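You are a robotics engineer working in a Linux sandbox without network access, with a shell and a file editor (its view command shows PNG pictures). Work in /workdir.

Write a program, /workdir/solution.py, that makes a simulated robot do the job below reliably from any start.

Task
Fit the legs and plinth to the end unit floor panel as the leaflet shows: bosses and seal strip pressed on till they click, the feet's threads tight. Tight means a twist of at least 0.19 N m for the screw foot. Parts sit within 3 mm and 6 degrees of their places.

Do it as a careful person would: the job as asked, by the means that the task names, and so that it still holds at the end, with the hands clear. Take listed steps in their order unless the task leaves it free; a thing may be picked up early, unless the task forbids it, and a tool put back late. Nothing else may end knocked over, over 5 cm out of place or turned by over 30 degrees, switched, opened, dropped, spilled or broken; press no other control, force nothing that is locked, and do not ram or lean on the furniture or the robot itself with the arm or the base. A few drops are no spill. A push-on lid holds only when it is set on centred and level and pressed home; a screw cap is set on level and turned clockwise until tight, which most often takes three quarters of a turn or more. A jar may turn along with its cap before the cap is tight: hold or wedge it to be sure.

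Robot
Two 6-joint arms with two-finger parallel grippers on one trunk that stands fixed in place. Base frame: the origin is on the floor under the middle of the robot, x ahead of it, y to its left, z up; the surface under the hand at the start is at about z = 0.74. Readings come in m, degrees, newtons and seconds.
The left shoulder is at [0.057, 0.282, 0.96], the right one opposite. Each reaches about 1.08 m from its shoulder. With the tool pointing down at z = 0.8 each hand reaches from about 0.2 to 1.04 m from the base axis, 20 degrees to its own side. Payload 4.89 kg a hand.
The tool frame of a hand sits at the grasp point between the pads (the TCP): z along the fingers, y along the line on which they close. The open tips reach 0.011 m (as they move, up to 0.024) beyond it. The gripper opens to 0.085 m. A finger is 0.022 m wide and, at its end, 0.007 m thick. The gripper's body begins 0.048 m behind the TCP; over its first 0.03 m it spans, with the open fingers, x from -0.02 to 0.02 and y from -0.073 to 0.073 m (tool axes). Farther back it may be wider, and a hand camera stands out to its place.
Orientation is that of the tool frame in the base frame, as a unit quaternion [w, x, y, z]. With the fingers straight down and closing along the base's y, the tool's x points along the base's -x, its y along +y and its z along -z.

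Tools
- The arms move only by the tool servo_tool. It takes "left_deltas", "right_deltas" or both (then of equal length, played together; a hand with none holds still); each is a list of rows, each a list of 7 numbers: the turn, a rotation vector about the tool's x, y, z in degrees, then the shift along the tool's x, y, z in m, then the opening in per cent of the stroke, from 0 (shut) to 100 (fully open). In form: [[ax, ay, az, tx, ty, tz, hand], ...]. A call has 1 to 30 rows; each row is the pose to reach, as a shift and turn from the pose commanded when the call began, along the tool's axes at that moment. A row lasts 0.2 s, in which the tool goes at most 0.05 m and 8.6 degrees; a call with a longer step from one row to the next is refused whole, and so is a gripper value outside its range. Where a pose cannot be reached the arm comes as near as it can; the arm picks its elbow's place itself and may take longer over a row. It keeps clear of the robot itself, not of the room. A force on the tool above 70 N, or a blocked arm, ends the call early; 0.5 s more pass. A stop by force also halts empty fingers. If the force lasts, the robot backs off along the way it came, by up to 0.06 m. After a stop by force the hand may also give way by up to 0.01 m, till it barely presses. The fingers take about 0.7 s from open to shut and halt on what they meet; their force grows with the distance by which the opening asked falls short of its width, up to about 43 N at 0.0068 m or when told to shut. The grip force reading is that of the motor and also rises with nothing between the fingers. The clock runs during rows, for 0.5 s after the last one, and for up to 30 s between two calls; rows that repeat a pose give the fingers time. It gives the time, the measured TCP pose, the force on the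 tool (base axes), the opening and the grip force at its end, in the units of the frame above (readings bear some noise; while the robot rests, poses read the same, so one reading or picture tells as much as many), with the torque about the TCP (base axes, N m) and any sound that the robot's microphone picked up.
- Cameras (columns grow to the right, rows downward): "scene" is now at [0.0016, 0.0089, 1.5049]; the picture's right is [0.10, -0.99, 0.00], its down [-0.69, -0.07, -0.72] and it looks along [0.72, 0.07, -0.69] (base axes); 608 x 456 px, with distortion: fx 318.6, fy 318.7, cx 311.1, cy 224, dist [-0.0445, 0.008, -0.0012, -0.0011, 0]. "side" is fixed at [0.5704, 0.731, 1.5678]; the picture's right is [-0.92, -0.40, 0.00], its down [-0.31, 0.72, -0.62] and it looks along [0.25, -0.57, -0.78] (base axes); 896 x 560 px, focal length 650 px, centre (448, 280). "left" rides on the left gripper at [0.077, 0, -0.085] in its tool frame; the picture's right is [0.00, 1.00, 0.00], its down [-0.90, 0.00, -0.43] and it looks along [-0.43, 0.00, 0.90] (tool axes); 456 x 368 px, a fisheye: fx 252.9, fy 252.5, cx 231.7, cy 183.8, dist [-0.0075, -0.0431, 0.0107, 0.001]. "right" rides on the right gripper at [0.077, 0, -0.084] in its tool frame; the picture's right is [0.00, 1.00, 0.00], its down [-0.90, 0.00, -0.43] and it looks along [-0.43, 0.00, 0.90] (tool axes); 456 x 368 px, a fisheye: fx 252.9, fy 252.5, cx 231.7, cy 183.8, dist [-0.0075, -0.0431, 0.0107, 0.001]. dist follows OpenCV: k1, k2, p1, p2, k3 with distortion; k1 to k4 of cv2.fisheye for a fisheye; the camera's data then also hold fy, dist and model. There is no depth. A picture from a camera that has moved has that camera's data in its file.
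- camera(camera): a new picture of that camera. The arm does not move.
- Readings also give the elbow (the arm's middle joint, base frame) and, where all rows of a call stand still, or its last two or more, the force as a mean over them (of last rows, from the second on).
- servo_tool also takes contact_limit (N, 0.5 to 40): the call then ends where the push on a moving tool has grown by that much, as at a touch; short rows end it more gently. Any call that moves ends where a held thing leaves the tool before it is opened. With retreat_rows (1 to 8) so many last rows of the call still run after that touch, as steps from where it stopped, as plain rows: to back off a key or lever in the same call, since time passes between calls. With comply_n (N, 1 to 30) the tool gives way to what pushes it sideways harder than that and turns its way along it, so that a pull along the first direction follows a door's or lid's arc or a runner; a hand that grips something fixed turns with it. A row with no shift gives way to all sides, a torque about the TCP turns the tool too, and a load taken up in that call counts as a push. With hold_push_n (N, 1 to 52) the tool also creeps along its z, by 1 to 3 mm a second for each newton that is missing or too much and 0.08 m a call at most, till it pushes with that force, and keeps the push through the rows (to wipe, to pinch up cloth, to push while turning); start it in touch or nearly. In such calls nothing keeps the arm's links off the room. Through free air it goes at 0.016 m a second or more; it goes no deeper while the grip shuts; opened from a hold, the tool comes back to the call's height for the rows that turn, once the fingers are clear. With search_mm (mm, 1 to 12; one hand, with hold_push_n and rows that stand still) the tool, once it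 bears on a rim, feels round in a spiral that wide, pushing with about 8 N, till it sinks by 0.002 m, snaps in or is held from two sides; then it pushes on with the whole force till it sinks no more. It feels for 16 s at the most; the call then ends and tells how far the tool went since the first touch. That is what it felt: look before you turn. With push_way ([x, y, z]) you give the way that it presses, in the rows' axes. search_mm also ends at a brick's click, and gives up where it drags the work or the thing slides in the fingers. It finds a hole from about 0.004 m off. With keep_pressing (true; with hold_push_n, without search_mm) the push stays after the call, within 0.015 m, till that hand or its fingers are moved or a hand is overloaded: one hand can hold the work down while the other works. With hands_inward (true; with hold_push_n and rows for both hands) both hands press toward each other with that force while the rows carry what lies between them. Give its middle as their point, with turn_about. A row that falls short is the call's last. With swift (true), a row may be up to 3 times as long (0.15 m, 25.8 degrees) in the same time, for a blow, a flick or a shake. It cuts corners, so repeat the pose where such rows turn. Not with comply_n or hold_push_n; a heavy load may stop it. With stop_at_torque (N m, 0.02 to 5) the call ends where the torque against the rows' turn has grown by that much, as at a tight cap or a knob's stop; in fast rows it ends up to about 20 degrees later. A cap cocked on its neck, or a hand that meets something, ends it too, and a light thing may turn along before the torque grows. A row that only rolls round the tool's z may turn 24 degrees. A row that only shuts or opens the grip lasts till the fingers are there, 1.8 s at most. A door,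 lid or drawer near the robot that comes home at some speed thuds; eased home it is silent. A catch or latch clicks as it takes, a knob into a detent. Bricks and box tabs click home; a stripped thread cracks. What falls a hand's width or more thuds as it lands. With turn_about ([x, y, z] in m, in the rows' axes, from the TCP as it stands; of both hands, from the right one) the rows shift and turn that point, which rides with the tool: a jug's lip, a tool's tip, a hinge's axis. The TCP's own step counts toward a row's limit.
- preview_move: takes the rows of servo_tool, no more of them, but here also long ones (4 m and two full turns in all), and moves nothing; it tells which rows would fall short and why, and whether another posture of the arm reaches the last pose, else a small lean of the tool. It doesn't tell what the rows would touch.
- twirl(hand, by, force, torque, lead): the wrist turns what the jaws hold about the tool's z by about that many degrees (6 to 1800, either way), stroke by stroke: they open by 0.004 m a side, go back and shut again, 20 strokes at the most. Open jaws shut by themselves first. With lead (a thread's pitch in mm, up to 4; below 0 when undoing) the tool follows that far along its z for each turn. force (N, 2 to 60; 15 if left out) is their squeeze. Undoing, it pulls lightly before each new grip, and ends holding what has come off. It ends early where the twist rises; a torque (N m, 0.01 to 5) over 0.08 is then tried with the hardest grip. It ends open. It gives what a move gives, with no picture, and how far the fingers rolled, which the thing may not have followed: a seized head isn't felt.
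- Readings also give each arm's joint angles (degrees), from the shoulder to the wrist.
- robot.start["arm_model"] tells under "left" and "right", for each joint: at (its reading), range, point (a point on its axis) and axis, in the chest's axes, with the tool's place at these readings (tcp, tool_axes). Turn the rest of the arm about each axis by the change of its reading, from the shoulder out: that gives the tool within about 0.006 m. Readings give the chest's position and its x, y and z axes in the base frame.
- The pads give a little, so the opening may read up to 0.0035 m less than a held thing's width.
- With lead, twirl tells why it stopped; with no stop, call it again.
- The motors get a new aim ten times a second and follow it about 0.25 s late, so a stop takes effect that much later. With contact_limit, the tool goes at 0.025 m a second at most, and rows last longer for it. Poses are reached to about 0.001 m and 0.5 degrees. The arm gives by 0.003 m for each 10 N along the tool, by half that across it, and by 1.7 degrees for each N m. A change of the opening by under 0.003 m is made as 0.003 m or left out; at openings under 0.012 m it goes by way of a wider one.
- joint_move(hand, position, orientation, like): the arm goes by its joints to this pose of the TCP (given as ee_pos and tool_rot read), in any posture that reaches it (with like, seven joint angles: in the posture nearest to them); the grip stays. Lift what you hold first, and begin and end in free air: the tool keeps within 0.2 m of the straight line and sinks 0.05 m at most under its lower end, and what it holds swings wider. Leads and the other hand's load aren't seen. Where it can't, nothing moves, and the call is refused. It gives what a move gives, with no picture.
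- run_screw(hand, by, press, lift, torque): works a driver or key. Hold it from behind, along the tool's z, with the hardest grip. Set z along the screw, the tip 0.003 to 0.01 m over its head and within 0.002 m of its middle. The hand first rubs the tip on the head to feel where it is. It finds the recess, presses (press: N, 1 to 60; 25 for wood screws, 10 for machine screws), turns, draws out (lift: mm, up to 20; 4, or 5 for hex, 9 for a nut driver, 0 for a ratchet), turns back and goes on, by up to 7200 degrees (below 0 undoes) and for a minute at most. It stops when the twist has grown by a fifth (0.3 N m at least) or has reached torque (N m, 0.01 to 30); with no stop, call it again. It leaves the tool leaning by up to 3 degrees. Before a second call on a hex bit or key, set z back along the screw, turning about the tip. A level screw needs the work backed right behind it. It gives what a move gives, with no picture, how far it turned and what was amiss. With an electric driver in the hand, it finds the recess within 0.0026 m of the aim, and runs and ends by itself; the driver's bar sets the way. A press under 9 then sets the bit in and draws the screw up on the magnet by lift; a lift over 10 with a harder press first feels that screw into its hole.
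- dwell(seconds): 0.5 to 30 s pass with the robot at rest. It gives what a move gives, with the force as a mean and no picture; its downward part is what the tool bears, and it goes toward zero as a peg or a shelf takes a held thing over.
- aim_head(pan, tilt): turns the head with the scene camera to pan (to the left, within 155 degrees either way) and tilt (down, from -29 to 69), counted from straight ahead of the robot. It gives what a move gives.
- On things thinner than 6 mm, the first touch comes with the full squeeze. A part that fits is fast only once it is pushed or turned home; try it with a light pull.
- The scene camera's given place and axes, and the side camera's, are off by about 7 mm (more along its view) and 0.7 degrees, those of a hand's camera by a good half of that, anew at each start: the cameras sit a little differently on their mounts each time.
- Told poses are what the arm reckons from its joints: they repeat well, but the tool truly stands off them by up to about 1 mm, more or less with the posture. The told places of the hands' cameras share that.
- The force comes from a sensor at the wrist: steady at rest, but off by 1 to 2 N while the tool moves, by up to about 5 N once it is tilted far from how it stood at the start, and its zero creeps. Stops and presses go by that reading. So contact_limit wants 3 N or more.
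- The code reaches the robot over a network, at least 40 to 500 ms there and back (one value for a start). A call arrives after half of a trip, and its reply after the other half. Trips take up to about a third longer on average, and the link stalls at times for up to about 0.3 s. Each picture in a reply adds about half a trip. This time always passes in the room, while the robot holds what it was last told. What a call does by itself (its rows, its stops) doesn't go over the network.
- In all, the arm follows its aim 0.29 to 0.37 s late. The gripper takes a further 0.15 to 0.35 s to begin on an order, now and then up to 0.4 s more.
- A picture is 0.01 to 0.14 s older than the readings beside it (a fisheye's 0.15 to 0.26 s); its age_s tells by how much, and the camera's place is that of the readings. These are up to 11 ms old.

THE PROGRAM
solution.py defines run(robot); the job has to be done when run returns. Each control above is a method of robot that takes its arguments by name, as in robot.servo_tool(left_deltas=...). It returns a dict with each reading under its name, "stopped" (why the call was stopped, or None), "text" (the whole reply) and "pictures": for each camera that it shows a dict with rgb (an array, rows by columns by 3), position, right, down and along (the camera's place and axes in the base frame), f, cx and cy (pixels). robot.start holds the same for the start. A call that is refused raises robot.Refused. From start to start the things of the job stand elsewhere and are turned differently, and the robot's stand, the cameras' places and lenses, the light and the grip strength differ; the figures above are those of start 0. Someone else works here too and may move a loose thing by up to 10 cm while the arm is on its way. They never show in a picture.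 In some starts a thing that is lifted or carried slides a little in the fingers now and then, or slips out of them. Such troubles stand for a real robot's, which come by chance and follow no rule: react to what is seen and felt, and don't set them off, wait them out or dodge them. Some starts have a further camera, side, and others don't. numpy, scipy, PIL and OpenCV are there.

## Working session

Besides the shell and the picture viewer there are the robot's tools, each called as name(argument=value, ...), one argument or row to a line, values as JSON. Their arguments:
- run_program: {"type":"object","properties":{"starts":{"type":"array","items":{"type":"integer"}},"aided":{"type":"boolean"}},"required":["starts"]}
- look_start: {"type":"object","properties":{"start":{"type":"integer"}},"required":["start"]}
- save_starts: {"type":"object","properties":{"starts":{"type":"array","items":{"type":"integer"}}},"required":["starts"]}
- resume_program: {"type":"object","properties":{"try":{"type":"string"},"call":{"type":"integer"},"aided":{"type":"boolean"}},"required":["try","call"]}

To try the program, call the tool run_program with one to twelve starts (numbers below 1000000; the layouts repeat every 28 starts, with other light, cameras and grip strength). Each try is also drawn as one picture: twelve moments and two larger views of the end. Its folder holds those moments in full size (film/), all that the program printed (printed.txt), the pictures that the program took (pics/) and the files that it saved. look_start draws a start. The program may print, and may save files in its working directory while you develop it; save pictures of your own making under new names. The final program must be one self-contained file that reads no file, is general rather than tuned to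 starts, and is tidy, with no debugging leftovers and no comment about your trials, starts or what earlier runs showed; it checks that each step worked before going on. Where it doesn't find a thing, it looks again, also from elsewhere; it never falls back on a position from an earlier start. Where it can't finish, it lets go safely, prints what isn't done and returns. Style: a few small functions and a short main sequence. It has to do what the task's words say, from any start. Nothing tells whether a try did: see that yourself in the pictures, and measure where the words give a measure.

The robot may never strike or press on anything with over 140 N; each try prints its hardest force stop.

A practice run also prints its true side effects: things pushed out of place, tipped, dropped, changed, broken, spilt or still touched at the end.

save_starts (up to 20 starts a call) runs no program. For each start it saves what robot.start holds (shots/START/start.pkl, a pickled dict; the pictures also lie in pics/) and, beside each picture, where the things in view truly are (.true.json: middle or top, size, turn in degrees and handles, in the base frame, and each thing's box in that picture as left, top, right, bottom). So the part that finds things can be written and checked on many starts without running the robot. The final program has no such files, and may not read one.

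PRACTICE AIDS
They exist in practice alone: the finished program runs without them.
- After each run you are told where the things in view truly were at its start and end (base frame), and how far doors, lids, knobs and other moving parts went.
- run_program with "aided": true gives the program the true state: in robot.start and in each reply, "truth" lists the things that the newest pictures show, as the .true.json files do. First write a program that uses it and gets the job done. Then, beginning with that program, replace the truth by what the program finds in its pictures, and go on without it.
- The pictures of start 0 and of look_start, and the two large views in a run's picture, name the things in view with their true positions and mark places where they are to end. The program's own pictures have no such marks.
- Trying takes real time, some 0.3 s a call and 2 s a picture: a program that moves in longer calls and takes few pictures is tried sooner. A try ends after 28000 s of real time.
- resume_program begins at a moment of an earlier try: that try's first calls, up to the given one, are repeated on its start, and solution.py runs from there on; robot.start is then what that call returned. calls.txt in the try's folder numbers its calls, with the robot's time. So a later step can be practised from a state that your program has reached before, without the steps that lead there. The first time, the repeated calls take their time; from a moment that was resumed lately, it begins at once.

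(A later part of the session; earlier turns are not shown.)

```bash
cd /workdir && cat src/f_arm.py src/g_cell.py
```

```text
# ---------------------------------------------------------------- the arms

UPPER_ARM, FOREARM, INSET, WRIST, TOOL = 0.425, 0.392, 0.134, 0.1, 0.242
LINK_RADII = np.repeat([0.07, 0.052], [12, 14])
LONGEST = UPPER_ARM + FOREARM - 0.006
CRUISE = TABLE + 0.17
BACK_OFF = 0.055
HAND_POINTS = {}


class Trouble(Exception):
    """A step did not work."""


def hand_points(opening):
    key = round(opening / 0.002)
    if key not in HAND_POINTS:
        solids = hand_solids(key * 0.002) + CAMERA_SOLIDS
        points = lattice(solids, 0.011)
        HAND_POINTS[key] = points[distance(solids, points) > -0.002]
    return HAND_POINTS[key]


def eased(count):
    """Shares of the way that start and end gently."""
    t = np.arange(1, count + 1) / count
    return 0.5 * t + 0.5 * t * t * (3 - 2 * t)


class Arm:
    """One arm with its hand and camera. A posture is: the heading of the arm's plane, the reach and height of the
    wrist in that plane, and the wrist's pitch, swing and roll."""

    def __init__(self, robot, name, readings):
        self.robot, self.name, self.readings = robot, name, readings
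        self.side = 1 if name == "left" else -1
        self.shoulder = np.array(readings["chest position"]) + robot.start["arm_model"][name]["point"][0]
        self.mount = np.eye(4)
        self.asked, self.clicked = STROKE, False
        self.release = None  # while the fingers are round something: the opening that frees them

    @property
    def pose(self):
        T = shift(*self.readings[self.name + "_ee_pos"])
        T[:3, :3] = Rotation.from_quat(np.roll(self.readings[self.name + "_tool_rot"], -1)).as_matrix()
        return T

    @property
    def opening(self):
        return min(self.readings[self.name + "_gripper_width"], STROKE)

    @property
    def force(self):
        return np.array(self.readings[self.name + "_contact_force"])

    def twist(self, point):
        """The torque on the tool about the upright axis through a point."""
        return self.readings[self.name + "_torque"][2] + np.cross(self.pose[:3, 3] - point, self.force)[2]

    def posture(self, T):
        z = T[:3, 2]
        w = T[:3, 3] - TOOL * z - self.shoulder
        way = np.arctan2(w[1], w[0]) + self.side * np.arcsin(min(1, INSET / np.hypot(w[0], w[1])))
        ahead, across = np.array([np.cos(way), np.sin(way), 0]), np.array([-np.sin(way), np.cos(way), 0])
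        a = unit(np.cross(z, across))
        p = w - WRIST * a
        pitch, roll = np.arctan2(a[2], a @ ahead), np.arctan2(-np.cross(z, a) @ T[:3, 0], -a @ T[:3, 0])
        return np.array([np.degrees(way), p @ ahead, p[2], *np.degrees([pitch, np.arcsin(z @ across), roll])])

    def pose_at(self, q):
        wrist = shift(*self.shoulder) @ turn(Z, q[0]) @ shift(q[1], -self.side * INSET, q[2]) @ turn(Y, -q[3])
        return wrist @ shift(WRIST) @ turn(X, q[4]) @ DOWN @ turn(Z, q[5]) @ shift(z=TOOL)

    def slack(self, T):
        """How far the pose lies within the arm's reach, in m; below zero it is out of reach."""
        q = self.posture(T)
        return min(LONGEST - np.hypot(q[1], q[2]), q[1] - 0.2, (173 - abs(q[5])) / 500, (65 - abs(q[4])) / 500)

    def link_points(self, T):
        """Points on the axes of the forearm and of the wrist's housings."""
        q = self.posture(T)
        plane = shift(*self.shoulder) @ turn(Z, q[0])
        span = min(np.hypot(q[1], q[2]), LONGEST)
        rise = np.arctan2(q[2], q[1]) + np.arccos((UPPER_ARM ** 2 + span ** 2 - FOREARM ** 2) / (2 * UPPER_ARM * span))
        elbow, end, cap, p = apply(plane, [[UPPER_ARM * np.cos(rise), 0, UPPER_ARM * np.sin(rise)], [q[1], 0, q[2]],
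                                           [q[1], self.side * 0.02, q[2]], [q[1], -self.side * INSET, q[2]]])
        w = T[:3, 3] - TOOL * T[:3, 2]
        links = [(elbow, end, 12), (cap, p, 6), (p - 0.3 * (w - p), w, 5), (w - 0.03 * T[:3, 2], w + 0.05 * T[:3, 2], 3)]
        return np.vstack([np.linspace(*link) for link in links])

    def solids(self, T, opening):
        links = [rod(r, z - r, z + r, x, y) for r, (x, y, z) in zip(LINK_RADII, self.link_points(T))]
        return links + placed(T, hand_solids(opening) + CAMERA_SOLIDS)

    def clearance(self, T, opening, room, load=None):
        """The least gap between the room and the arm, its hand and the points of its load (tool frame)."""
        points = hand_points(opening) if load is None else np.vstack([hand_points(opening), load])
        return min(room.gap(apply(T, points)), room.link_gap(self.link_points(T), LINK_RADII))

    def call(self, control, **arguments):
        try:
            reply = getattr(self.robot, control)(**arguments)
        except self.robot.Refused as refusal:
            raise Trouble("the robot refused: %s" % refusal)
        self.readings.update(reply)
        heard = " ".join(line for line in reply["text"].splitlines() if line.startswith("heard"))
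        self.clicked |= "snap" in heard or "click" in heard
        return reply

    def play(self, poses, opening=None, **options):
        """Runs through poses, a row each, with the fingers at an opening (m)."""
        self.asked = self.asked if opening is None else float(np.clip(opening, 0, STROKE))
        while True:
            first = as_vector(inv(self.pose) @ poses[0])
            if np.linalg.norm(first[:3]) > 0.049 or np.linalg.norm(first[3:]) > 8.5:
                poses = self.straight(poses[0], 0.04) + poses[1:]
            rows = []
            for T in poses[:30]:
                v = as_vector(inv(self.pose) @ T)
                if np.linalg.norm(v[3:]) > 170:
                    break
                rows.append([*map(float, v[3:]), *map(float, v[:3]), 100 * self.asked / STROKE])
            reply = self.call("servo_tool", **{self.name + "_deltas": rows}, **options)
            poses = poses[len(rows):]
            if not poses or reply["stopped"]:
                return reply

    def straight(self, goal, step=0.02):
        start = self.pose
        v = as_vector(inv(start) @ goal)
        count = int(1.3 * max(np.linalg.norm(v[:3]) / step, np.linalg.norm(v[3:]) / 6)) + 1
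        return [start @ nudge(v * t) for t in eased(count)]

    def line(self, goal, opening=None, step=0.02, **options):
        return self.play(self.straight(goal, step), opening, **options)

    def fingers(self, opening):
        return self.play([self.pose], opening)

    def press(self, force, poses, **options):
        """Runs through poses while pushing straight down."""
        return self.play(poses, hold_push_n=force, push_way=list(map(float, -self.pose[2, :3])), **options)

    def close_in(self, goal, opening):
        """The last of the way to a grip."""
        self.release = opening
        self.line(goal @ shift(z=-0.8 * BACK_OFF), opening)
        leant = "leant" in self.line(goal, contact_limit=8)["text"]
        if leant or np.linalg.norm(self.pose[:3, 3] - goal[:3, 3]) > 0.005:
            raise Trouble("the %s arm met something on its way in" % self.name)

    def withdraw(self):
        if self.release is not None:
            self.fingers(self.release)
            self.line(self.pose @ shift(z=-BACK_OFF))
            self.release = None

    def sweep(self, postures):
        """Poses along a chain of postures, spaced as rows."""
        chain = np.vstack([np.linspace(a, b, 12, endpoint=False) for a, b in zip(postures, postures[1:])] + [postures[-1]])
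        poses = [self.pose_at(q) for q in chain]
        steps = np.array([as_vector(inv(a) @ b) for a, b in zip(poses, poses[1:])])
        time = np.r_[0, np.cumsum(np.maximum(np.linalg.norm(steps[:, :3], axis=1) / 0.047,
                                             np.linalg.norm(steps[:, 3:], axis=1) / 8.1) + 1e-6)]
        marks = time[-1] * eased(int(1.27 * time[-1]) + 1)
        return [self.pose_at([np.interp(t, time, column) for column in chain.T]) for t in marks]

    def route(self, goal, opening, room, load=None):
        """Rows that lead to the goal clear of the room: directly, or by way of drawn-back and raised postures."""
        ends = self.pose, goal
        gaps = [self.clearance(T, opening, room, load) for T in ends]

        def away_from(T, out, height, back):
            q = self.posture(T @ shift(z=-out))
            height = max(q[2], min(q[2] + height, 0.45))
            reach = min(q[1] - back, np.sqrt(max(LONGEST, np.hypot(*q[1:3])) ** 2 - height ** 2))
            return [self.posture(T), q, np.r_[q[0], reach, height, q[3:]]]

        def clear(T, care):
            away = [T[:3, 3] - end[:3, 3] for end in ends]
            wanted = min([0.02] + [0.7 * gap - 0.001 + 0.15 * np.linalg.norm(d) for gap, d in zip(gaps, away)])
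            high = T[2, 3] > CRUISE or any(d[2] > np.hypot(d[0], d[1]) - 0.035 for d in away)
            return high and self.clearance(T, opening, room, load) > wanted - (1 - care) * abs(wanted)

        heights = 0, 0.05, 0.1, 0.17, 0.25
        lifts = sorted(itertools.product(heights, heights, (0, 0.06, 0.15)), key=lambda c: c[0] + c[1] + 4 * c[2])
        for care, outs, (first, last, back) in itertools.product((1, 0.5), ((0, 0), (0.035, 0), (0, 0.035)), lifts):
            poses = self.sweep(away_from(ends[0], outs[0], first, back) + away_from(goal, outs[1], last, back)[::-1])
            halfway = (a @ nudge(as_vector(inv(a) @ b) / 2) for a, b in zip([self.pose] + poses, poses))
            if all(clear(T, care) for T in itertools.chain(poses, halfway)):
                return poses
        raise Trouble("no clear way for the %s arm" % self.name)

    def travel(self, goal, room, opening=None, load=None):
        if opening is not None and opening < self.opening - 0.005:
            self.fingers(opening)
        for _ in range(2):
            stopped = self.play(self.route(goal, opening or self.opening, room, load), opening)["stopped"]
            if load is not None or "left the tool" not in (stopped or ""):
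                break
        if np.linalg.norm(self.pose[:3, 3] - goal[:3, 3]) > 0.01:
            raise Trouble("the %s arm was stopped: %s" % (self.name, stopped))

    def look(self):
        self.call("dwell", seconds=0.5)
        picture = self.robot.camera(camera=self.name)["pictures"][self.name]
        return View(picture, self.mount, placed(self.pose, hand_solids(self.opening)))


def aimed(eye, target, way=None):
    """The tool pose that puts the hand's camera at the eye, with the target in the free part of its picture."""
    along = unit(np.asarray(target, float) - eye)
    way = heading(along) if way is None else way
    right = unit(np.cross(turn(Z, way)[:3, 0] + 0.5 * Z, along))
    camera = shift(*eye)
    camera[:3, :3] = np.column_stack([right, np.cross(along, right), along])
    return camera @ turn(X, -8) @ inv(CAMERA)


# ---------------------------------------------------------------- the workplace

UNKNOWN_FURNITURE = [box(0.52, 1.5, -1, 1, 0.6, 0.895), box(1.1, 1.5, -1, 1, 0.6, 1.02)]
# For the left hand: its camera's place, the spot that it looks at, and its heading; y counts from the panel.
OUTLOOKS = [((0.58, 0.29, 1.1), (0.72, 0.27), 0), ((0.8, 0.27, 1.08), (0.88, 0.2), -30),
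            ((0.94, 0.17, 1.06), (0.93, 0.16), -130), ((0.72, 0.2, 1.02), (0.78, 0.03), -75),
            ((0.68, -0.03, 1.02), (0.8, 0.1), 45)]


def backdrop(board):
    """What stands fixed around the board's stand: a higher bench on the left, and the leaflets behind."""
    leaflets = placed(shift(0.053) @ turn(Y, 30), [box(0, 0.05, 0.05, 0.49, 0, 0.31)]) + placed(
        shift(0.04) @ turn(Y, 20), [box(0, 0.1, -0.8, 0.05, 0, 0.2)]) + [box(0.085, 0.4, -0.8, 0.05, 0, 0.28)]
    bench = [box(-0.46, 0.5, 0.52, 1.2, -0.1, 0.14), box(-0.14, 0.5, 0.59, 1.2, 0.14, 0.19), box(0.17, 0.5, 0.52, 1.2, 0.14, 0.35)]
    return placed(shift(*board[:2, 3], TABLE), leaflets + bench)


def racks(board, views, others):
    """The racks that are screwed down beside the board's stand, as far as the pictures bear them out."""
    poses = [shift(*board[:2, 3], TABLE) @ shift(x, y) for x, y in ((-0.088, 0.375), (-0.258, 0.375), (-0.118, -0.205))]
    fits = [settle(RACK, pose, best_views(views, pose, RACK, 4), others, 0.25) for pose in poses]
    log("  racks", [(round(score, 2), (1000 * (T - pose)[:2, 3]).round(1).tolist()) for (T, score), pose in zip(fits, poses)])
    return solids_of(Part(RACK, pose) for pose, score in fits if score > 0.3)


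class Cell:
    """The arms, and what is known of the things on the table."""

    def __init__(self, robot):
        self.readings = dict(robot.start)
        self.arms = [Arm(robot, name, self.readings) for name in ("left", "right")]
        self.parts, self.clutter, self.hold = [], cKDTree(np.zeros((1, 3))), None
        self.complete = None  # the volume of the first survey that showed the whole kit
        self.backdrop, self.furniture = [], UNKNOWN_FURNITURE

    def all(self, shape):
        return [part for part in self.parts if part.shape is shape]

    def lacking(self, shape):
        return KIT[shape] - len(self.all(shape))

    @property
    def panel(self):
        return self.all(PANEL)[0]

    @property
    def board(self):
        return self.all(BOARD)[0]

    def others(self, *ignored):
        return solids_of(part for part in self.parts if part not in ignored)

    def room(self, *ignored):
        return Room(self.furniture + self.others(*ignored), self.clutter)

    def other(self, arm):
        return self.arms[self.arms[0] is arm]

    def travel(self, arm, goal, opening=None):
        """Moves a hand, with what it holds, clear of all else."""
        other, hold = self.other(arm), self.hold if self.hold and self.hold.arm is arm else None
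        solids = self.furniture + self.others(hold and hold.part) + other.solids(other.pose, other.opening)
        arm.travel(goal, Room(solids, self.clutter), opening, hold and apply(hold.offset, hold.part.shape.points))

    def rest(self, arm):
        goal = shift(0.45, arm.side * 0.42, 1.05) @ DOWN
        if np.linalg.norm(arm.pose[:3, 3] - goal[:3, 3]) > 0.02:
            self.travel(arm, goal)

    def look_from(self, arm, eye, target, way):
        """A picture from about there, in a list; the list is empty if the hand cannot get there."""
        eye, room = np.array(eye), self.room()
        goal = aimed(eye, (*target, TABLE + 0.02), way)
        for _ in range(40):
            if arm.slack(goal) < 0.003:
                goal = shift(*0.01 * unit(arm.shoulder - goal[:3, 3])[:2]) @ goal
            elif arm.clearance(goal, STROKE, room) < 0.012 or room.crowding(apply(goal, hand_points(STROKE))):
                goal = shift(z=0.01) @ goal
        self.rest(self.other(arm))
        try:
            self.travel(arm, goal, STROKE)
        except Trouble:
            return []
        return [arm.look()]

    def move_panel(self, pose):
        change = pose @ inv(self.panel.pose)
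        for part in self.parts:
            if part.fitted or part is self.panel:
                part.pose = change @ part.pose


def find_panel(cell, views):
    """Finds the panel, or follows it if it has been moved."""
    if cell.parts:
        pose, score = settle(PANEL, cell.panel.pose, views, cell.others(cell.panel))
        log("panel still there? %.2f" % score, mm(inv(cell.panel.pose) @ pose))
        if score > SEEN:
            return cell.move_panel(pose)
    found = discover(Volume(views, (0.6, -0.35), (1.0, 0.45)), {PANEL: 1}, [], [], 0.25)
    if not found:
        raise Trouble("the floor panel was not found")
    if any(part.fitted for part in cell.parts):
        ways = (found[0].pose, found[0].pose @ turn(Z, 180))
        cell.move_panel(max(ways, key=lambda pose: pose[:3, 0] @ cell.panel.pose[:3, 0]))
    else:
        cell.parts[:1] = found


def search_as_laid_out(cell, volume, least=SEEN):
    for group in ([BOARD], [TUBE, FOOT, BOSS, RING], [STRIP], [GRILLE]):
        cell.parts += discover(volume, {shape: cell.lacking(shape) for shape in group}, cell.parts, cell.backdrop, least)
        if cell.all(BOARD) and not cell.backdrop:
            cell.backdrop = backdrop(cell.board.pose)
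    if cell.backdrop and cell.furniture is UNKNOWN_FURNITURE:
        cell.furniture = cell.backdrop + racks(cell.board.pose, volume.views, cell.others())


def search_astray(cell, volume, lost):
    """Searches where something has changed for parts that have fallen or been moved; returns the doubtful places."""
    volume.remove(cell.parts)
    volume.earlier, rated, doubtful = cell.complete, [], []
    for shape in ORDER:
        if cell.lacking(shape) and shape is not BOARD:
            hints = [part.pose for part in lost if part.shape is shape]
            rated += candidates(volume, shape, cell.lacking(shape), hints, cell.parts, cell.backdrop)
    volume.earlier = None
    for rating, part in sorted(rated, key=lambda entry: -entry[0]):
        if cell.lacking(part.shape) and not any(overlap(part, other) for other in cell.parts):
            if rating < CONVINCING or tilt(part.pose) > 10:
                doubtful.append(part.middle)
            if rating > PLAUSIBLE:
                log("  astray", part.shape.name, "%.2f" % rating, 1000 * part.pose[:3, 3], round(tilt(part.pose)))
                part.astray, part.misses = True, [miss for old in lost for miss in old.misses]
                cell.parts.append(part)
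    return doubtful[:3]


def find_parts(cell, views):
    """Keeps the loose parts that are still where they were, and searches for the others; returns the doubtful places."""
    lost, doubtful, y = [], [], cell.panel.pose[1, 3]
    for part in cell.parts[1:]:
        if not part.fitted:
            part.pose, score = resettle(part.shape, part.pose, best_views(views, part.pose, part.shape, 4), cell.others(part))
            log("  still there?", part.shape.name, "%.2f" % score)
            if score < STILL_THERE or part.astray and cell.complete:
                cell.parts.remove(part)
                lost.append(part)
    if cell.complete:
        volume = Volume(views, *cell.complete.bounds)
        doubtful = search_astray(cell, volume, lost)
        search_as_laid_out(cell, volume, SURE)
    else:
        search_as_laid_out(cell, Volume(views, (0.58, y - 0.5), (1.05, y + 0.44)))
        volume = Volume(views, (0.58, y - 0.58), (1.05, y + 0.44))
    volume.remove(cell.parts)
    cell.clutter = volume.clutter()
    if not cell.complete and len(cell.parts) == sum(KIT.values()):
        volume.remove(cell.parts[1:], 0.012)
        cell.complete, volume.parts = volume, [Part(part.shape, part.pose) for part in cell.parts]
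    return doubtful


def look_closely(cell, spot):
    """Pictures of a spot on the table from near by, from three sides."""
    arm, views = cell.arms[int(spot[1] < 0)], []
    for way in (0, 80, -80):
        eye = *(spot[:2] - 0.09 * turn(Z, way)[:2, 0]), TABLE + 0.22
        views += cell.look_from(arm, eye, spot[:2], way)
    return views


def survey(cell, aside=0.0):
    """Looks the table over with both hands, from places shifted by aside, and finds the parts."""
    views = {arm: cell.look_from(arm, (0.64 + aside, 0.15 * arm.side, 1.14), (0.78, 0.15 * arm.side), 0)
             for arm in cell.arms[::-1]}
    find_panel(cell, sum(views.values(), []))
    y = cell.panel.pose[1, 3]
    for arm in cell.arms:
        for (ex, ey, ez), (x, across), way in OUTLOOKS:
            eye = ex + aside, y + (ey + aside) * arm.side, ez
            views[arm] += cell.look_from(arm, eye, (x, y + across * arm.side), way * arm.side)
        if not any(part.fitted for part in cell.parts):
            arm.mount, cell.panel.pose, _ = calibrate(views[arm], cell.panel.pose)
            for view in views[arm]:
                view.mount = arm.mount
    views = sum(views.values(), [])
    cell.move_panel(settle(PANEL, cell.panel.pose, views, cell.others(cell.panel))[0])
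    doubtful = find_parts(cell, views)
    if doubtful:
        find_parts(cell, views + [view for spot in doubtful for view in look_closely(cell, spot)])
```

```bash
cd /workdir && cat src/h_plan.py src/i_skills.py
```

```text
# ---------------------------------------------------------------- choosing grips

# pose: the tool in the part's frame; width: of the part there; spare: how much wider the fingers come in
Grip = namedtuple("Grip", "pose width spare cost")
Move = namedtuple("Move", "cost arm part grip start goal")

# How far a part is lifted off its place, and how far it goes down into its seat.
LIFT = {BOSS: 0.03, TUBE: 0.04, FOOT: 0.035, RING: 0.03, BOARD: 0.035, GRILLE: 0.03, STRIP: 0.03}
ENTRY = {BOSS: 0.011, TUBE: 0.028, FOOT: 0.021, RING: 0.101, BOARD: 0.017, GRILLE: 0.05, STRIP: 0.009}
LEANS = (0, -10, 10, -20, 20, -30, 30, -40, 40, -50, 50, 60)


def seats(shape):
    """Where the parts of a kind belong, in the panel's frame; for a foot, where its thread begins to bite."""
    heights = {BOSS: 0, TUBE: 0.005, RING: 0.032, FOOT: 0.114}
    if shape in heights:
        return [shift(x, y, heights[shape]) for x, y in LEGS[:KIT[shape]]]
    return [shift(0.0902, 0, {BOARD: 0, GRILLE: 0.09, STRIP: 0.132}[shape])]


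def pinches(width, low, top, leans=LEANS, spare=0.018, at=np.eye(4), cost=0.0):
    """Grips across y that reach down to the height low; what the pads cover below top is centred on the z axis."""
    tip = tip_reach(width)
    for lean in leans:
        tool = DOWN @ turn(Y, lean)
        pad = apply(tool, lattice([box(-0.011, 0.011, 0, 0, tip - 0.037, tip)], 0.002))
        rise = low - pad[:, 2].min()
        pose = at @ shift(-pad[pad[:, 2] + rise < top, 0].mean(), 0, rise) @ tool
        yield Grip(pose, width, spare, cost + (lean / 30) ** 2 + 0.3 * (lean > 0))


def grips(shape):
    if shape is BOSS:
        return [*pinches(0.0414, 0.008, 0.0315, LEANS[:-1]), *pinches(0.0414, 0.015, 0.0315, LEANS[:-1], 0.013, cost=3)]
    if shape is TUBE:
        lying = [Grip(shift(z=0.105) @ DOWN @ turn(Y, lean) @ shift(z=-0.0135), 0.0326, 0.018, 3) for lean in (-45, -55, 45, 55)]
        return [*pinches(0.0326, 0.1, 0.13), *lying]
    if shape is FOOT:
        return [*pinches(0.0554, 0.028, 0.0415)]
    if shape is RING:
        # Well leant, so that the tube passes the palm; with the camera on top, which then looks down the tube.
        ends = [grip for way in (90, -90)
                for grip in pinches(0.0655, 0.0015, 0.011, (40, 45, 50), 0.014, shift(0.012) @ turn(Z, way))]
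        across = [grip for way in (0, 30, -30) for half in (0, 180)
                  for grip in pinches(0.041, 0.0015, 0.0125, (0, -20, 20, 45), 0.014, turn(Z, way + half), 0.5)]
        by_its_arm = [grip for half in (0, 180)
                      for grip in pinches(0.012, 0.003, 0.011, (0,), 0.012, shift(0.0345) @ turn(Z, half), 1.5)]
        return ends + across + by_its_arm
    if shape is GRILLE:
        return [grip for y in (0, 0.025, -0.025)
                for grip in pinches(0.022, 0.02, 0.04, LEANS[:-1], 0.022, shift(y=y) @ turn(Z, 90), abs(y) * 40)]
    if shape is STRIP:
        return [grip for y in (0, 0.03, -0.03, 0.06, -0.06)
                for grip in pinches(0.021, 0.0015, 0.0135, LEANS[:-3], at=shift(y=y) @ turn(Z, 90), cost=abs(y) * 15)]
    # The board is held from inside its notch by opening the fingers, or by its faces under the notch.
    inside = [Grip(shift(-0.006, 0, 0.14) @ turn(Z, half) @ DOWN @ turn(Y, sign * lean) @ shift(z=0.018), 0.062, -0.008,
                   lean / 30 + half / 100) for half, sign in ((0, -1), (180, 1)) for lean in range(20, 50, 5)]
    return inside + [grip for way in (90, -90) for grip in pinches(0.016, 0.065, 0.09, (0, 10), at=turn(Z, way))]


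def alike(shape, pose):
    """The poses that look and fit the same."""
    return [pose @ turn(Z, way) for way in range(0, 360, shape.period or 15)]


def lift(part):
    """How far a part is raised to be clear of what it rests on or in."""
    seated = part.pose[2, 3] > TABLE + 0.04
    return max(LIFT[part.shape], seated * (ENTRY[part.shape] + 0.014))


def takes(part, grip):
    """(cost, pose): how a part may be taken. The light grille, while it stands, tips over a little to suit the fingers."""
    def missed(tool):
        return sum(abs(T[:3, 1] @ tool[:3, 1]) > 0.9 and np.linalg.norm((T - tool)[:3, 3]) < 0.015 for T in part.misses)

    about = shift(z=0.03)
    tips = (0, 10, -10, 20, -20, 30, -30) if part.shape is GRILLE and tilt(part.pose) < 45 else (0,)
    return [(abs(tip) / 6 + 4 * missed(pose @ grip.pose), pose @ about @ turn(Y, tip) @ inv(about))
            for pose in alike(part.shape, part.pose) for tip in tips]


def stance(arm, grip, poses, top, room, limit):
    """The cheapest (cost, pose) at which the arm can take or leave a part, and raise it to the height top."""
    ranked = []
    for cost, pose in poses:
        tool = pose @ grip.pose
        stops = [tool, shift(z=top - pose[2, 3]) @ tool, tool @ shift(z=-BACK_OFF)]
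        slack = min(arm.slack(T) for T in stops)
        if slack > 0.002:
            q = arm.posture(tool)
            ranked.append((cost + 0.5 * (q[5] / 180) ** 2 + (q[4] / 90) ** 2 + 30 * max(0, 0.02 - slack), pose, stops))
    best, opening = (limit, None), min(grip.width + grip.spare, STROKE)
    for cost, pose, stops in sorted(ranked, key=lambda entry: entry[0]):
        gap = 1.0
        for T in stops:
            if gap > 0.002 and cost + 200 * max(0, 0.012 - gap) < best[0]:
                gap = min(gap, arm.clearance(T, opening, room))
        cost += 200 * max(0, 0.012 - gap)
        if gap > 0.002 and cost < best[0]:
            cost += room.crowding(apply(stops[0], hand_points(opening)))
            best = (cost, pose) if cost < best[0] else best
    return best


def best_move(arms, part, goals, entry, room, limit=20.0):
    """The cheapest way to bring the part to one of the goals (cost, pose) with a single grip, or None."""
    best, top = None, min(pose[2, 3] for _, pose in goals) + entry + 0.012
    for grip, arm in itertools.product(sorted(grips(part.shape), key=lambda g: g.cost), arms):
        first, start = stance(arm, grip, takes(part, grip), part.pose[2, 3] + lift(part), room, limit - grip.cost)
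        if start is not None:
            last, goal = stance(arm, grip, goals, top, room, limit - grip.cost - first)
            if goal is not None:
                limit = grip.cost + first + last
                best = Move(limit, arm, part, grip, start, goal)
    return best


def room_in_turn(cell, part):
    """The room as it is when a part's turn comes, with the earlier steps done."""
    earlier = ORDER[:ORDER.index(part.shape)]
    done = [Part(shape, cell.panel.pose @ place) for shape in earlier for place in seats(shape)]
    rest = [other for other in cell.parts if other is not part and other.shape not in earlier]
    return Room(cell.furniture + solids_of(done + rest), cell.clutter)


def fitting_move(cell, part, seat, start=None, limit=20.0):
    """The best move to the seat, from where the part is or from start."""
    there = part if start is None else Part(part.shape, start)
    goals = [(0, pose) for pose in alike(part.shape, cell.panel.pose @ seat)]
    return best_move(cell.arms, there, goals, ENTRY[part.shape], room_in_turn(cell, part), limit)


def stopovers(cell, part):
    """Poses in which a part can wait for a better grip: on the panel, or turned where it lies."""
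    shape, panel = part.shape, cell.panel.pose
    if shape is BOARD:
        return [panel @ seats(BOARD)[0] @ turn(Z, 180)]
    ways = {GRILLE: (0, 25, -25), RING: (90, -90, 60, -60, 120, -120)}.get(shape, (0,))
    spots = [panel @ shift(x, 0, -shape.points[:, 2].min()) @ turn(Z, way) for x in (-0.014, -0.065, 0.014, 0.06) for way in ways]
    if shape in (RING, GRILLE):
        here = shift(*part.middle[:2], TABLE)
        spots += [here @ turn(Z, way) @ shift(*-shape.middle[:2]) for way in range(0, shape.period, 30)]
    room = cell.room(part)
    return [spot for spot in spots if distance(room.solids, apply(shift(z=0.005) @ spot, shape.points)).min() > 0.004]


def stopover_move(cell, part, seat, limit):
    """The first of two moves by way of a stopover, with the cost of both; None if that is over the limit."""
    best, room = None, cell.room(part)
    for spot in stopovers(cell, part):
        crowding = room.crowding(apply(spot, part.shape.points)) if spot[2, 3] < TABLE + 0.01 else 0
        second = fitting_move(cell, part, seat, spot, limit - crowding)
        goals = [(crowding, pose) for pose in alike(part.shape, spot)]
        first = second and best_move(cell.arms, part, goals, 0.02, room, limit - second.cost)
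        if first:
            limit = first.cost + second.cost
            best = first._replace(cost=limit)
    return best


# ---------------------------------------------------------------- taking, carrying and letting go

class Hold:
    """A part in a hand. home is where it was taken from; offset is its pose in the tool's frame, and taken what that
    was when it was gripped or last slid; planned tells whether its goal was chosen for the way in which it now sits."""

    def __init__(self, move, tool):
        self.arm, self.part, self.grip = move.arm, move.part, move.grip
        self.home, self.clear_height = move.part.pose, move.part.pose[2, 3] + lift(move.part)
        x, _, z = (inv(self.arm.pose) @ tool)[:3, 3]
        self.offset = self.taken = shift(x, 0, z) @ inv(move.grip.pose)
        self.planned = True

    @property
    def pose(self):
        return self.arm.pose @ self.offset

    @property
    def firm(self):
        return abs(self.arm.opening - self.grip.width) < 0.005

    def check(self):
        if not self.firm:
            raise Trouble("the %s is not in the fingers" % self.part.shape.name)

    def move(self, pose, **options):
        self.arm.line(pose @ inv(self.offset), **options)
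        self.check()

    def push(self, force, rows=8):
        self.arm.press(force, [self.arm.pose] * rows)
        self.check()

    def height(self, goal):
        return self.pose[2, 3] - goal[2, 3]


def grasp(cell, move):
    """Takes hold of a part, with a last look at it on the way."""
    arm, part, grip = move.arm, move.part, move.grip
    tool = move.start @ grip.pose
    part.misses.append(tool)
    cell.rest(cell.other(arm))
    cell.travel(arm, tool @ shift(z=-BACK_OFF), grip.width + grip.spare)
    view = arm.look()
    pose, score = resettle(part.shape, part.pose, [view], cell.others(part))
    log("k%d" % keep("hover", view, parts=dump(cell), index=cell.parts.index(part), pose=pose), "reach", part.shape.name, arm.name, "cost %.1f lean %d score %.2f" % (move.cost, 180 - tilt(tool), score), "moved", mm(shift(*-part.pose[:3, 3]) @ pose @ inv(part.pose) @ shift(*part.pose[:3, 3])), "at", 1000 * pose[:3, 3], true_of(cell, part.shape, pose))
    unsure = part.shape is STRIP and np.linalg.norm((pose - part.pose)[:3, 3]) > 0.004  # its ends are out of sight
    if not part.fitted and (score < STILL_THERE or unsure):
        raise Trouble("the %s is not where it was" % part.shape.name)
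    tool, part.pose = pose @ inv(part.pose) @ tool, pose
    arm.close_in(tool, grip.width + grip.spare)
    arm.fingers(STROKE if grip.spare < 0 else 0)
    hold = cell.hold = Hold(move, tool)
    arm.clicked = False
    log("  width", arm.opening, "off", 1000 * as_vector(inv(tool) @ arm.pose)[:3], arm.force)
    hold.check()
    part.misses.pop()
    return hold


def way_out(cell, hold):
    """The shift that draws a part out from under the rim of another before it is lifted; none if it lies free."""
    room, points = cell.room(hold.part), apply(hold.pose, hold.part.shape.points)
    loose = solids_of(part for part in cell.parts if part not in (hold.part, cell.panel) and not part.fitted)
    hand = apply(hold.arm.pose, hand_points(hold.grip.width))

    def headroom(aside):
        return min(distance(loose, points + aside + z * Z).min() for z in np.linspace(0.005, lift(hold.part), 6))

    def worth(aside):
        on_the_way = min(distance(room.solids, np.vstack([points, hand]) + share * aside).min() for share in (0.5, 1))
        within_reach = hold.arm.slack(shift(*aside + lift(hold.part) * Z) @ hold.arm.pose) > 0
        return min(headroom(aside), 0.006) - 0.05 * np.linalg.norm(aside) if on_the_way > 0.001 and within_reach else -1

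    asides = [length * turn(Z, way)[:3, 0] + 0.002 * Z for length in (0.008, 0.016, 0.028) for way in range(0, 360, 30)]
    best = max(asides, key=worth) if headroom(0) < 0.002 else None
    return best if best is not None and worth(best) > headroom(0) else None


def pick(cell, move):
    hold = grasp(cell, move)
    aside = way_out(cell, hold)
    if aside is not None:
        log("  drawn aside", 1000 * aside)
        hold.move(shift(*aside) @ hold.pose, step=0.005)
    hold.move(shift(z=lift(move.part)) @ hold.pose, step=0.01)
    return hold


def inspect(hold):
    """Takes a picture and finds how the part really sits in the fingers; also tells whether it has slid in them anew."""
    view, shape, tool = hold.arm.look(), hold.part.shape, hold.arm.pose
    hold.check()
    hold.offset, slid = held_offset(shape, view, tool, hold.taken)
    log("  k%d held %.2f" % (keep("held", view, parts=dump(CELL), index=CELL.parts.index(hold.part), nominal=tool @ hold.taken, pose=hold.pose, tool=tool), 0), mm(hold.offset @ inv(hold.taken)), true_of(CELL, shape, hold.pose), "SLID" * int(slid))
    if slid:
        hold.taken, hold.planned = hold.offset, False
    return view, slid


def suited(cell, hold, goal, over):
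    """The like pose that suits the way in which the part sits in the fingers, for a hand that comes from over @ goal."""
    poses = [(0.5 * (way > 0), pose) for way, pose in enumerate(alike(hold.part.shape, goal))]
    _, goal = stance(hold.arm, hold.grip._replace(pose=inv(hold.offset)), poses, (over @ goal)[2, 3], cell.room(hold.part), 40)
    if goal is None:
        raise Trouble("the %s cannot be put there as it sits in the fingers" % hold.part.shape.name)
    return goal


def carry(cell, hold, goal, over):
    """Brings the part to over @ goal; returns the goal, turned if need be, and a picture taken there."""
    for _ in range(3):
        goal = goal if hold.planned else suited(cell, hold, goal, over)
        cell.travel(hold.arm, over @ goal @ inv(hold.offset))
        hold.check()
        view, slid = inspect(hold)
        if not slid:
            return goal, view
    raise Trouble("the %s keeps sliding in the fingers" % hold.part.shape.name)


def aims(hold, goal):
    """The goal, then poses a little aside of it, the likeliest first."""
    shape = hold.part.shape
    step = 0.002 if shape is BOARD else 0.001
    across = unit(hold.arm.pose[:3, 1] * [1, 1, 0])
    cells = itertools.product([0] if shape is STRIP else range(-3, 4), range(-3, 4))
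    return [shift(*step * (a * np.cross(across, Z) + b * across)) @ goal
            for a, b in sorted(cells, key=lambda c: np.hypot(c[0], 1.3 * c[1]))]


def lower(hold, aim):
    """Lowers the part till it touches, and eases it past catches; tells whether it went all the way."""
    shape = hold.part.shape
    for _ in range(4):
        hold.move(shift(z=-0.006) @ aim, contact_limit=7 if shape is BOARD else 5)
        stuck = hold.height(aim)
        log("    touch", 1000 * (hold.pose - aim)[:3, 3], hold.arm.force)
        if stuck < min(ENTRY[shape] - 0.004, 0.008):
            return True
        if shape in PLINTH and stuck > ENTRY[shape] - 0.005:
            return False
        hold.push(5, 3)
        if hold.height(aim) > stuck - 0.001:
            return False
    return False


def feel_in(hold, goal, height, count):
    """Lowers the part from a height at so many aims in turn, till it goes down; tells whether it did."""
    above = shift(z=height)
    hold.move(shift(z=0.004) @ above @ goal)
    hold.clear_height = hold.pose[2, 3] + 0.005
    for aim in aims(hold, goal)[:count]:
        log("   aim", 1000 * (aim - goal)[:2, 3])
        hold.move(above @ aim)
        if lower(hold, aim):
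            return True
        hold.move(shift(z=-hold.height(above @ aim)) @ hold.pose)
    return False


def let_go(cell, hold, pose):
    hold.part.pose, cell.hold = pose, None
    hold.arm.withdraw()


def set_down(cell, hold, pose):
    height = lift(Part(hold.part.shape, pose))
    pose, _ = carry(cell, hold, pose, shift(z=height))
    if not feel_in(hold, pose, height - 0.005, 11):
        raise Trouble("the %s does not go down there" % hold.part.shape.name)
    let_go(cell, hold, pose)


def put_back(cell, hold):
    """Sets a part down where it came from, or else on a stopover."""
    hold.planned = False
    for place in [hold.home] + stopovers(cell, hold.part):
        try:
            hold.move(shift(z=max(0, hold.clear_height - hold.pose[2, 3])) @ hold.pose, step=0.01)
            return set_down(cell, hold, place)
        except Trouble as trouble:
            print("While putting back:", trouble)
            if cell.hold is None or not hold.firm:
                return
    hold.arm.line(shift(z=TABLE - hold.arm.pose[2, 3]) @ hold.arm.pose, contact_limit=5)
```

```bash
cd /workdir && cat src/i_t_over.py src/j_steps.py
```

```text
# ---------------------------------------------------------------- righting a fallen part, from hand to hand

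# Where a part can be pinched however it lies: frames with y across it, and its width there.
HANDLES = {
    BOSS: [(shift(z=0.018), 0.0414), (shift(z=-0.007), 0.013), (shift(z=0.0015), 0.058)],
    TUBE: [(shift(z=z), 0.0326) for z in (0.04, 0.065)],
    FOOT: [(shift(z=0.01), 0.0204), (shift(z=0.036), 0.0554)],
    RING: [(shift(z=0.006) @ turn(Z, way), 0.041) for way in (0, 30, -30)] + [
        (shift(0.03, 0, 0.0055), 0.012), (shift(0.012, 0, 0.006) @ turn(Z, 90), 0.0655),
        (shift(0, 0, 0.006) @ turn(X, 90), 0.0125)],
    GRILLE: [(shift(0, y, 0.025) @ turn(X, 90), 0.05) for y in (0.03, -0.03)] + [
        (shift(0, y, 0.02) @ turn(Z, 90), 0.022) for y in (0.035, -0.035)],
    STRIP: [(shift(0, y, 0.0068) @ way, width) for y in (0.04, -0.04, 0.09, -0.09)
            for way, width in ((turn(Z, 90), 0.021), (turn(X, 90), 0.0135))],
}


def any_grips(shape):
    """Grips from all sides, in which only the pads touch the part."""
    for (handle, width), half, way in itertools.product(HANDLES.get(shape, ()), (0, 180), range(0, 360, 15)):
        for depth in (0.012, 0.006, 0.003, 0) if shape.period or not half else ():
            tool = handle @ turn(Z, half) @ turn(Y, way) @ shift(z=depth - tip_reach(width))
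            points = apply(inv(tool), shape.points)
            if all(distance(hand_solids(width + wider) + CAMERA_SOLIDS, points + back * Z).min() > gap
                   for wider, back, gap in ((0.002, 0, 0), (0.013, 0, 0.004), (0.013, 0.015, 0.004))):
                yield Grip(tool, width, 0.013, 3 - 250 * depth)


def hands_gap(a, b):
    """The gap between two hands on one part, also while they are open and while they come or go."""
    gap = 1.0
    for (p, q), back in itertools.product(((a, b), (b, a)), (0, 0.025)):
        for width in (q.width, q.width + q.spare):
            if gap > 0.003:
                points = apply(inv(q.pose) @ p.pose @ shift(z=-back), hand_points(p.width + p.spare))
                gap = min(gap, distance(hand_solids(width) + CAMERA_SOLIDS, points).min())
    return gap


def in_the_air(cell, part, giver, a, b):
    """A pose over the table in which the giver can hold the part by grip a and the other arm by grip b, or None."""
    wrists = [(grip.pose @ shift(z=-TOOL))[:3, 3] for grip in (a, b)]
    middle, across = (a.pose + b.pose)[:3, 3] / 2, unit(wrists[0] - wrists[1]) * giver.side
    ahead = unit(np.cross(across, np.mean(wrists, axis=0) - middle))
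    own, room, taker = shift(*middle), cell.room(part), cell.other(giver)
    own[:3, :3] = np.column_stack([ahead, across, np.cross(ahead, across)])
    for z, x, pitch, yaw in itertools.product((1.0, 1.1), (0.7, 0.62), (-30, 0, -55), (0, 25, -25)):
        pose = shift(x, 0, z) @ turn(Z, yaw) @ turn(Y, pitch) @ inv(own)
        stops = [(arm, pose @ grip.pose @ shift(z=-back)) for arm, grip in ((giver, a), (taker, b)) for back in (0, BACK_OFF)]
        if all(arm.slack(T) > 0.015 for arm, T in stops) and room.gap(apply(pose, part.shape.points)) > 0.03 \
                and all(arm.clearance(T, STROKE, room) > 0.03 for arm, T in stops) \
                and (distance(giver.solids(stops[0][1], a.width), taker.link_points(stops[2][1])) - LINK_RADII).min() > 0.02:
            return pose
    return None


def takings(cell, part, seat):
    """The moves that end in the seat, wherever they may start."""
    shape, room, moves = part.shape, room_in_turn(cell, part), []
    goals = [(0, pose) for pose in alike(shape, cell.panel.pose @ seat)]
    for grip, arm in itertools.product(grips(shape), cell.arms):
        cost, goal = stance(arm, grip, goals, goals[0][1][2, 3] + ENTRY[shape] + 0.012, room, 20)
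        if goal is not None:
            moves.append(Move(grip.cost + cost, arm, part, grip, None, goal))
    return sorted(moves, key=lambda move: move.cost)


def meeting(cell, giver, grip, moves, limit):
    """For a part held by a grip: its pose in the air and the other arm's best move on from there; None if over the limit."""
    best = None
    for move in (move for move in moves if move.arm is not giver):
        for turned in alike(move.part.shape, np.eye(4))[::1 if move.part.shape.period else 2]:
            second = move.grip._replace(pose=turned @ move.grip.pose)
            angle = np.degrees(np.arccos(np.clip(grip.pose[:3, 2] @ second.pose[:3, 2], -1, 1)))
            cost = move.cost + max(0, angle - 110) / 10
            gap = hands_gap(grip, second) if 40 < angle < 145 and cost < limit else 0
            cost += 300 * max(0, 0.012 - gap)
            pose = in_the_air(cell, move.part, giver, grip, second) if gap > 0.003 and cost < limit else None
            if pose is not None:
                best, limit = (pose, move._replace(cost=cost, start=pose @ turned)), cost
    return best


def giving(cell, part, seat):
    """The best move that lifts a part so that the other hand can take it over and fit it, or None."""
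    room, lifts = cell.room(part), []
    for grip, arm in itertools.product(any_grips(part.shape), cell.arms):
        starts = [(cost - 4 * down + 4, pose) for cost, pose in takes(part, grip)
                  for down in [-(pose @ grip.pose)[2, 2]] if down > 0.5 and abs((pose @ grip.pose)[2, 1]) < 0.3]
        cost, start = stance(arm, grip, starts, part.pose[2, 3] + lift(part), room, 20)
        if start is not None:
            lifts.append(Move(grip.cost + cost, arm, part, grip, start, None))
    best, limit, moves = None, 30, takings(cell, part, seat)
    for move in sorted(lifts, key=lambda move: move.cost):
        found = meeting(cell, move.arm, move.grip, moves, limit - move.cost)
        if found:
            best, limit = move._replace(goal=found[0]), move.cost + found[1].cost
    return best


def hand_over(cell, move, seat):
    """One hand lifts the part and holds it out, and the other takes it; returns the new hold and the part's goal."""
    giver, part, moves = move.arm, move.part, takings(cell, move.part, seat)
    hold, grip = pick(cell, move), move.grip
    for _ in range(3):
        found = meeting(cell, giver, grip, moves, 30)
        if not found:
            break
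        pose, move = found
        cell.travel(giver, pose @ inv(hold.offset))
        hold.check()
        if not inspect(hold)[1]:
            part.pose, opening = hold.pose, move.grip.width + move.grip.spare
            tool = part.pose @ inv(pose) @ move.start @ move.grip.pose
            log("  hand over", giver.name, "angle %d" % np.degrees(np.arccos(giver.pose[:3, 2] @ tool[:3, 2])), "widths", grip.width, move.grip.width, 1000 * part.pose[:3, 3])
            cell.travel(move.arm, tool @ shift(z=-BACK_OFF), opening)
            move.arm.close_in(tool, opening)
            move.arm.fingers(0)
            taken = Hold(move, tool)
            log("  width", move.arm.opening, move.arm.force, giver.force)
            taken.check()
            cell.hold, taken.home, taken.clear_height, move.arm.clicked = taken, hold.home, 0, False
            giver.withdraw()
            cell.rest(giver)
            return taken, move.goal
        grip = grip._replace(pose=inv(hold.offset))
    raise Trouble("the %s cannot be handed over" % part.shape.name)


# ---------------------------------------------------------------- fitting a part

# The pushes (N) that send a part home; bosses and the strip take the next one until they click.
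PUSHES = {BOSS: (30, 38), TUBE: (15,), RING: (), BOARD: (), GRILLE: (6,), STRIP: (30,), FOOT: (5,)}


def sight_assembly(cell, views):
    """Corrects the place of the panel, with all that is fitted to it."""
    panel, hold = cell.panel.pose, cell.hold
    legs = [part for part in cell.parts if part.fitted and part.shape not in PLINTH]
    whole = Shape("assembly", PANEL.solids + placed(inv(panel), solids_of(legs)), None, PANEL.marks, step=0.004)
    others = cell.others(cell.panel, *legs, hold and hold.part)
    pose, score = fit(whole, panel, views, [0.003, 0.003, 0.0005, 0.1, 0.1, 1], others=others)
    log("  k%d assembly %.2f" % (keep("assembly", views[0], parts=dump(cell), pose=pose), score), mm(inv(panel) @ pose), true_of(cell, PANEL, pose))
    if score < SEEN:
        raise Trouble("the floor panel is not where it was")
    cell.move_panel(pose)


def sight_board(cell, views):
    """Corrects the place of the board, which stands loosely on its pegs, and of what is fitted to it."""
    board, hold = cell.board.pose, cell.hold
    riders = [part for part in cell.parts if part.shape in PLINTH and part.fitted]
    whole = Shape("plinth", placed(inv(board), solids_of(riders)), None, BOARD.marks)
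    others = cell.others(*riders, hold and hold.part)
    fits = [fit(whole, board @ shift(y=y), views, [0.002, 0.003, 0.0005, 0.2, 0.05, 0.5], reaches=(5, 4, 3, 3, 2, 2), others=others)
            for y in (0, 0.005, -0.005, 0.01, -0.01)]
    pose, score = max(fits, key=lambda entry: entry[1] - 3 * np.linalg.norm((entry[0] - board)[:3, 3]))
    log("  k%s board %.2f" % ([keep("board", v, parts=dump(cell), pose=pose) for v in views], score), mm(inv(cell.panel.pose) @ pose), true_of(cell, BOARD, pose))
    if score < SEEN:
        raise Trouble("the plinth board is not where it was")
    for part in riders:
        part.pose = pose @ inv(board) @ part.pose


def line_up(cell, hold, seat):
    """Brings the part over its seat and looks at both; returns the pose in which it belongs."""
    shape, views = hold.part.shape, []
    onto_board = shape in (GRILLE, STRIP)
    for aside in (0.026, -0.026) if onto_board else (0,):
        goal, over = cell.panel.pose @ seat, shift(*cell.panel.pose[:3, :3] @ [aside, 0, ENTRY[shape] + 0.014])
        if not aside or hold.arm.slack(over @ goal @ inv(hold.offset)) > -0.005:
            goal, view = carry(cell, hold, goal, over)
            view.blockers += placed(hold.pose, shape.solids)
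            seat, views = inv(cell.panel.pose) @ goal, views + [view]
    if not views:
        raise Trouble("the place of the %s is out of reach" % shape.name)
    sight_assembly(cell, views)
    if not onto_board:
        return cell.panel.pose @ seat
    sight_board(cell, views)
    return cell.board.pose @ inv(seats(BOARD)[0]) @ seat


def enter(cell, hold, seat):
    """Puts the part into its seat, with a new look and a wider search each time that it won't go; returns its pose."""
    for count in (5, 11, 21):
        goal = hold.part.pose = line_up(cell, hold, seat)
        if feel_in(hold, goal, ENTRY[hold.part.shape] + 0.005, count):
            return goal
    raise Trouble("the %s does not go in" % hold.part.shape.name)


def press_home(hold):
    """Pushes the part into its seat. The strip clicks only where its ends are flush, so it is tried along the board."""
    shape, arm, start = hold.part.shape, hold.arm, hold.pose
    for along in (0, 2, -2, 4, -4, 6, -6, 8, -8, 10, -10) if shape is STRIP else (0,):
        if along and not arm.clicked:
            hold.move(shift(z=0.003) @ hold.pose)
            hold.move(start @ shift(0, along / 1000, 0.003))
            hold.move(start @ shift(0, along / 1000, -0.004), contact_limit=4)
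        for force in PUSHES[shape]:
            if not arm.clicked:
                hold.push(force)
                log("   home", along, arm.clicked, 1000 * (hold.pose - start)[:3, 3], arm.force)
                hold.push(1, 4)
    if shape in (BOSS, STRIP) and not arm.clicked:
        raise Trouble("the %s did not click" % shape.name)


def confirm(cell, arm, part):
    """Looks whether a part has stayed in its seat after the hand has let go."""
    pose, score = fit(part.shape, part.pose, [arm.look()], [0.002, 0.002, 0.002, 1, 1, 4], others=cell.others(part))
    off = as_vector(inv(part.pose) @ pose)
    if score < 0.35 or np.linalg.norm(off[:3]) > 0.007 or np.linalg.norm(off[3:]) > 8:
        raise Trouble("the %s is not seen in its seat" % part.shape.name)


def choose(cell, parts, seat):
    """The best move of one of the parts to the seat. Where there is none, or it is too dear, one is set down anew first."""
    best = first = None
    for part in parts:
        best = fitting_move(cell, part, seat, limit=best.cost if best else 20) or best
    if not best or best.cost > 6:
        for part in parts:
            first = stopover_move(cell, part, seat, first.cost if first else best.cost - 1 if best else 20) or first
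    if first:
        set_down(cell, pick(cell, first), first.goal)
        best = fitting_move(cell, first.part, seat)
    return best


def lay_ready(cell, shape):
    """Moves a part that would be hard to take once the tubes stand."""
    choose(cell, cell.all(shape), seats(shape)[0])


def fetch(cell, shape, seat):
    """Takes a loose part so that it can go into the seat, those astray or in the way first; returns the hold and the goal."""
    loose = [part for part in cell.all(shape) if not part.fitted]
    in_the_way = [part for part in loose if np.linalg.norm((part.pose - cell.panel.pose @ seat)[:3, 3]) < 0.02]
    for parts in (in_the_way, [part for part in loose if part.astray], loose):
        move = choose(cell, parts, seat)
        if move:
            return pick(cell, move), move.goal
        for part in parts:
            move = giving(cell, part, seat)
            if move:
                return hand_over(cell, move, seat)
    raise Trouble("no %s was found that a hand can bring to its place" % shape.name)


def fit_part(cell, shape, seat):
    hold, goal = fetch(cell, shape, seat)
    goal = enter(cell, hold, inv(cell.panel.pose) @ goal)
    press_home(hold)
    let_go(cell, hold, goal)
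    log("  after", after(cell, hold.part, hold.arm))
    if not hold.arm.clicked:
        confirm(cell, hold.arm, hold.part)
    hold.part.fitted = True


def centre_board(cell):
    """Looks at the plinth, and slides it along to its place by the strip if it has strayed."""
    for _ in range(3):
        x, y = cell.board.pose[:2, 3]
        arm = cell.arms[int(y < 0)]
        views = sum((cell.look_from(arm, (x - 0.13, y + side, 1.06), (x - 0.02, y + side), 0) for side in (0.08, -0.08)), [])
        if not views:
            raise Trouble("the plinth cannot be seen")
        sight_assembly(cell, views)
        sight_board(cell, views)
        panel, strip = cell.panel.pose, cell.all(STRIP)[0]
        astray = (inv(panel) @ cell.board.pose)[1, 3]
        if abs(astray) < 0.0015:
            return
        back = shift(*-astray * panel[:3, 1])
        move = best_move(cell.arms, strip, [(0, pose) for pose in alike(STRIP, strip.pose)], 0, cell.room(strip))
        if not move:
            raise Trouble("the plinth cannot be reached")
        hold = grasp(cell, move)
        hold.move(back @ hold.pose)
        let_go(cell, hold, strip.pose)
    raise Trouble("the plinth does not stay in its place")
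```

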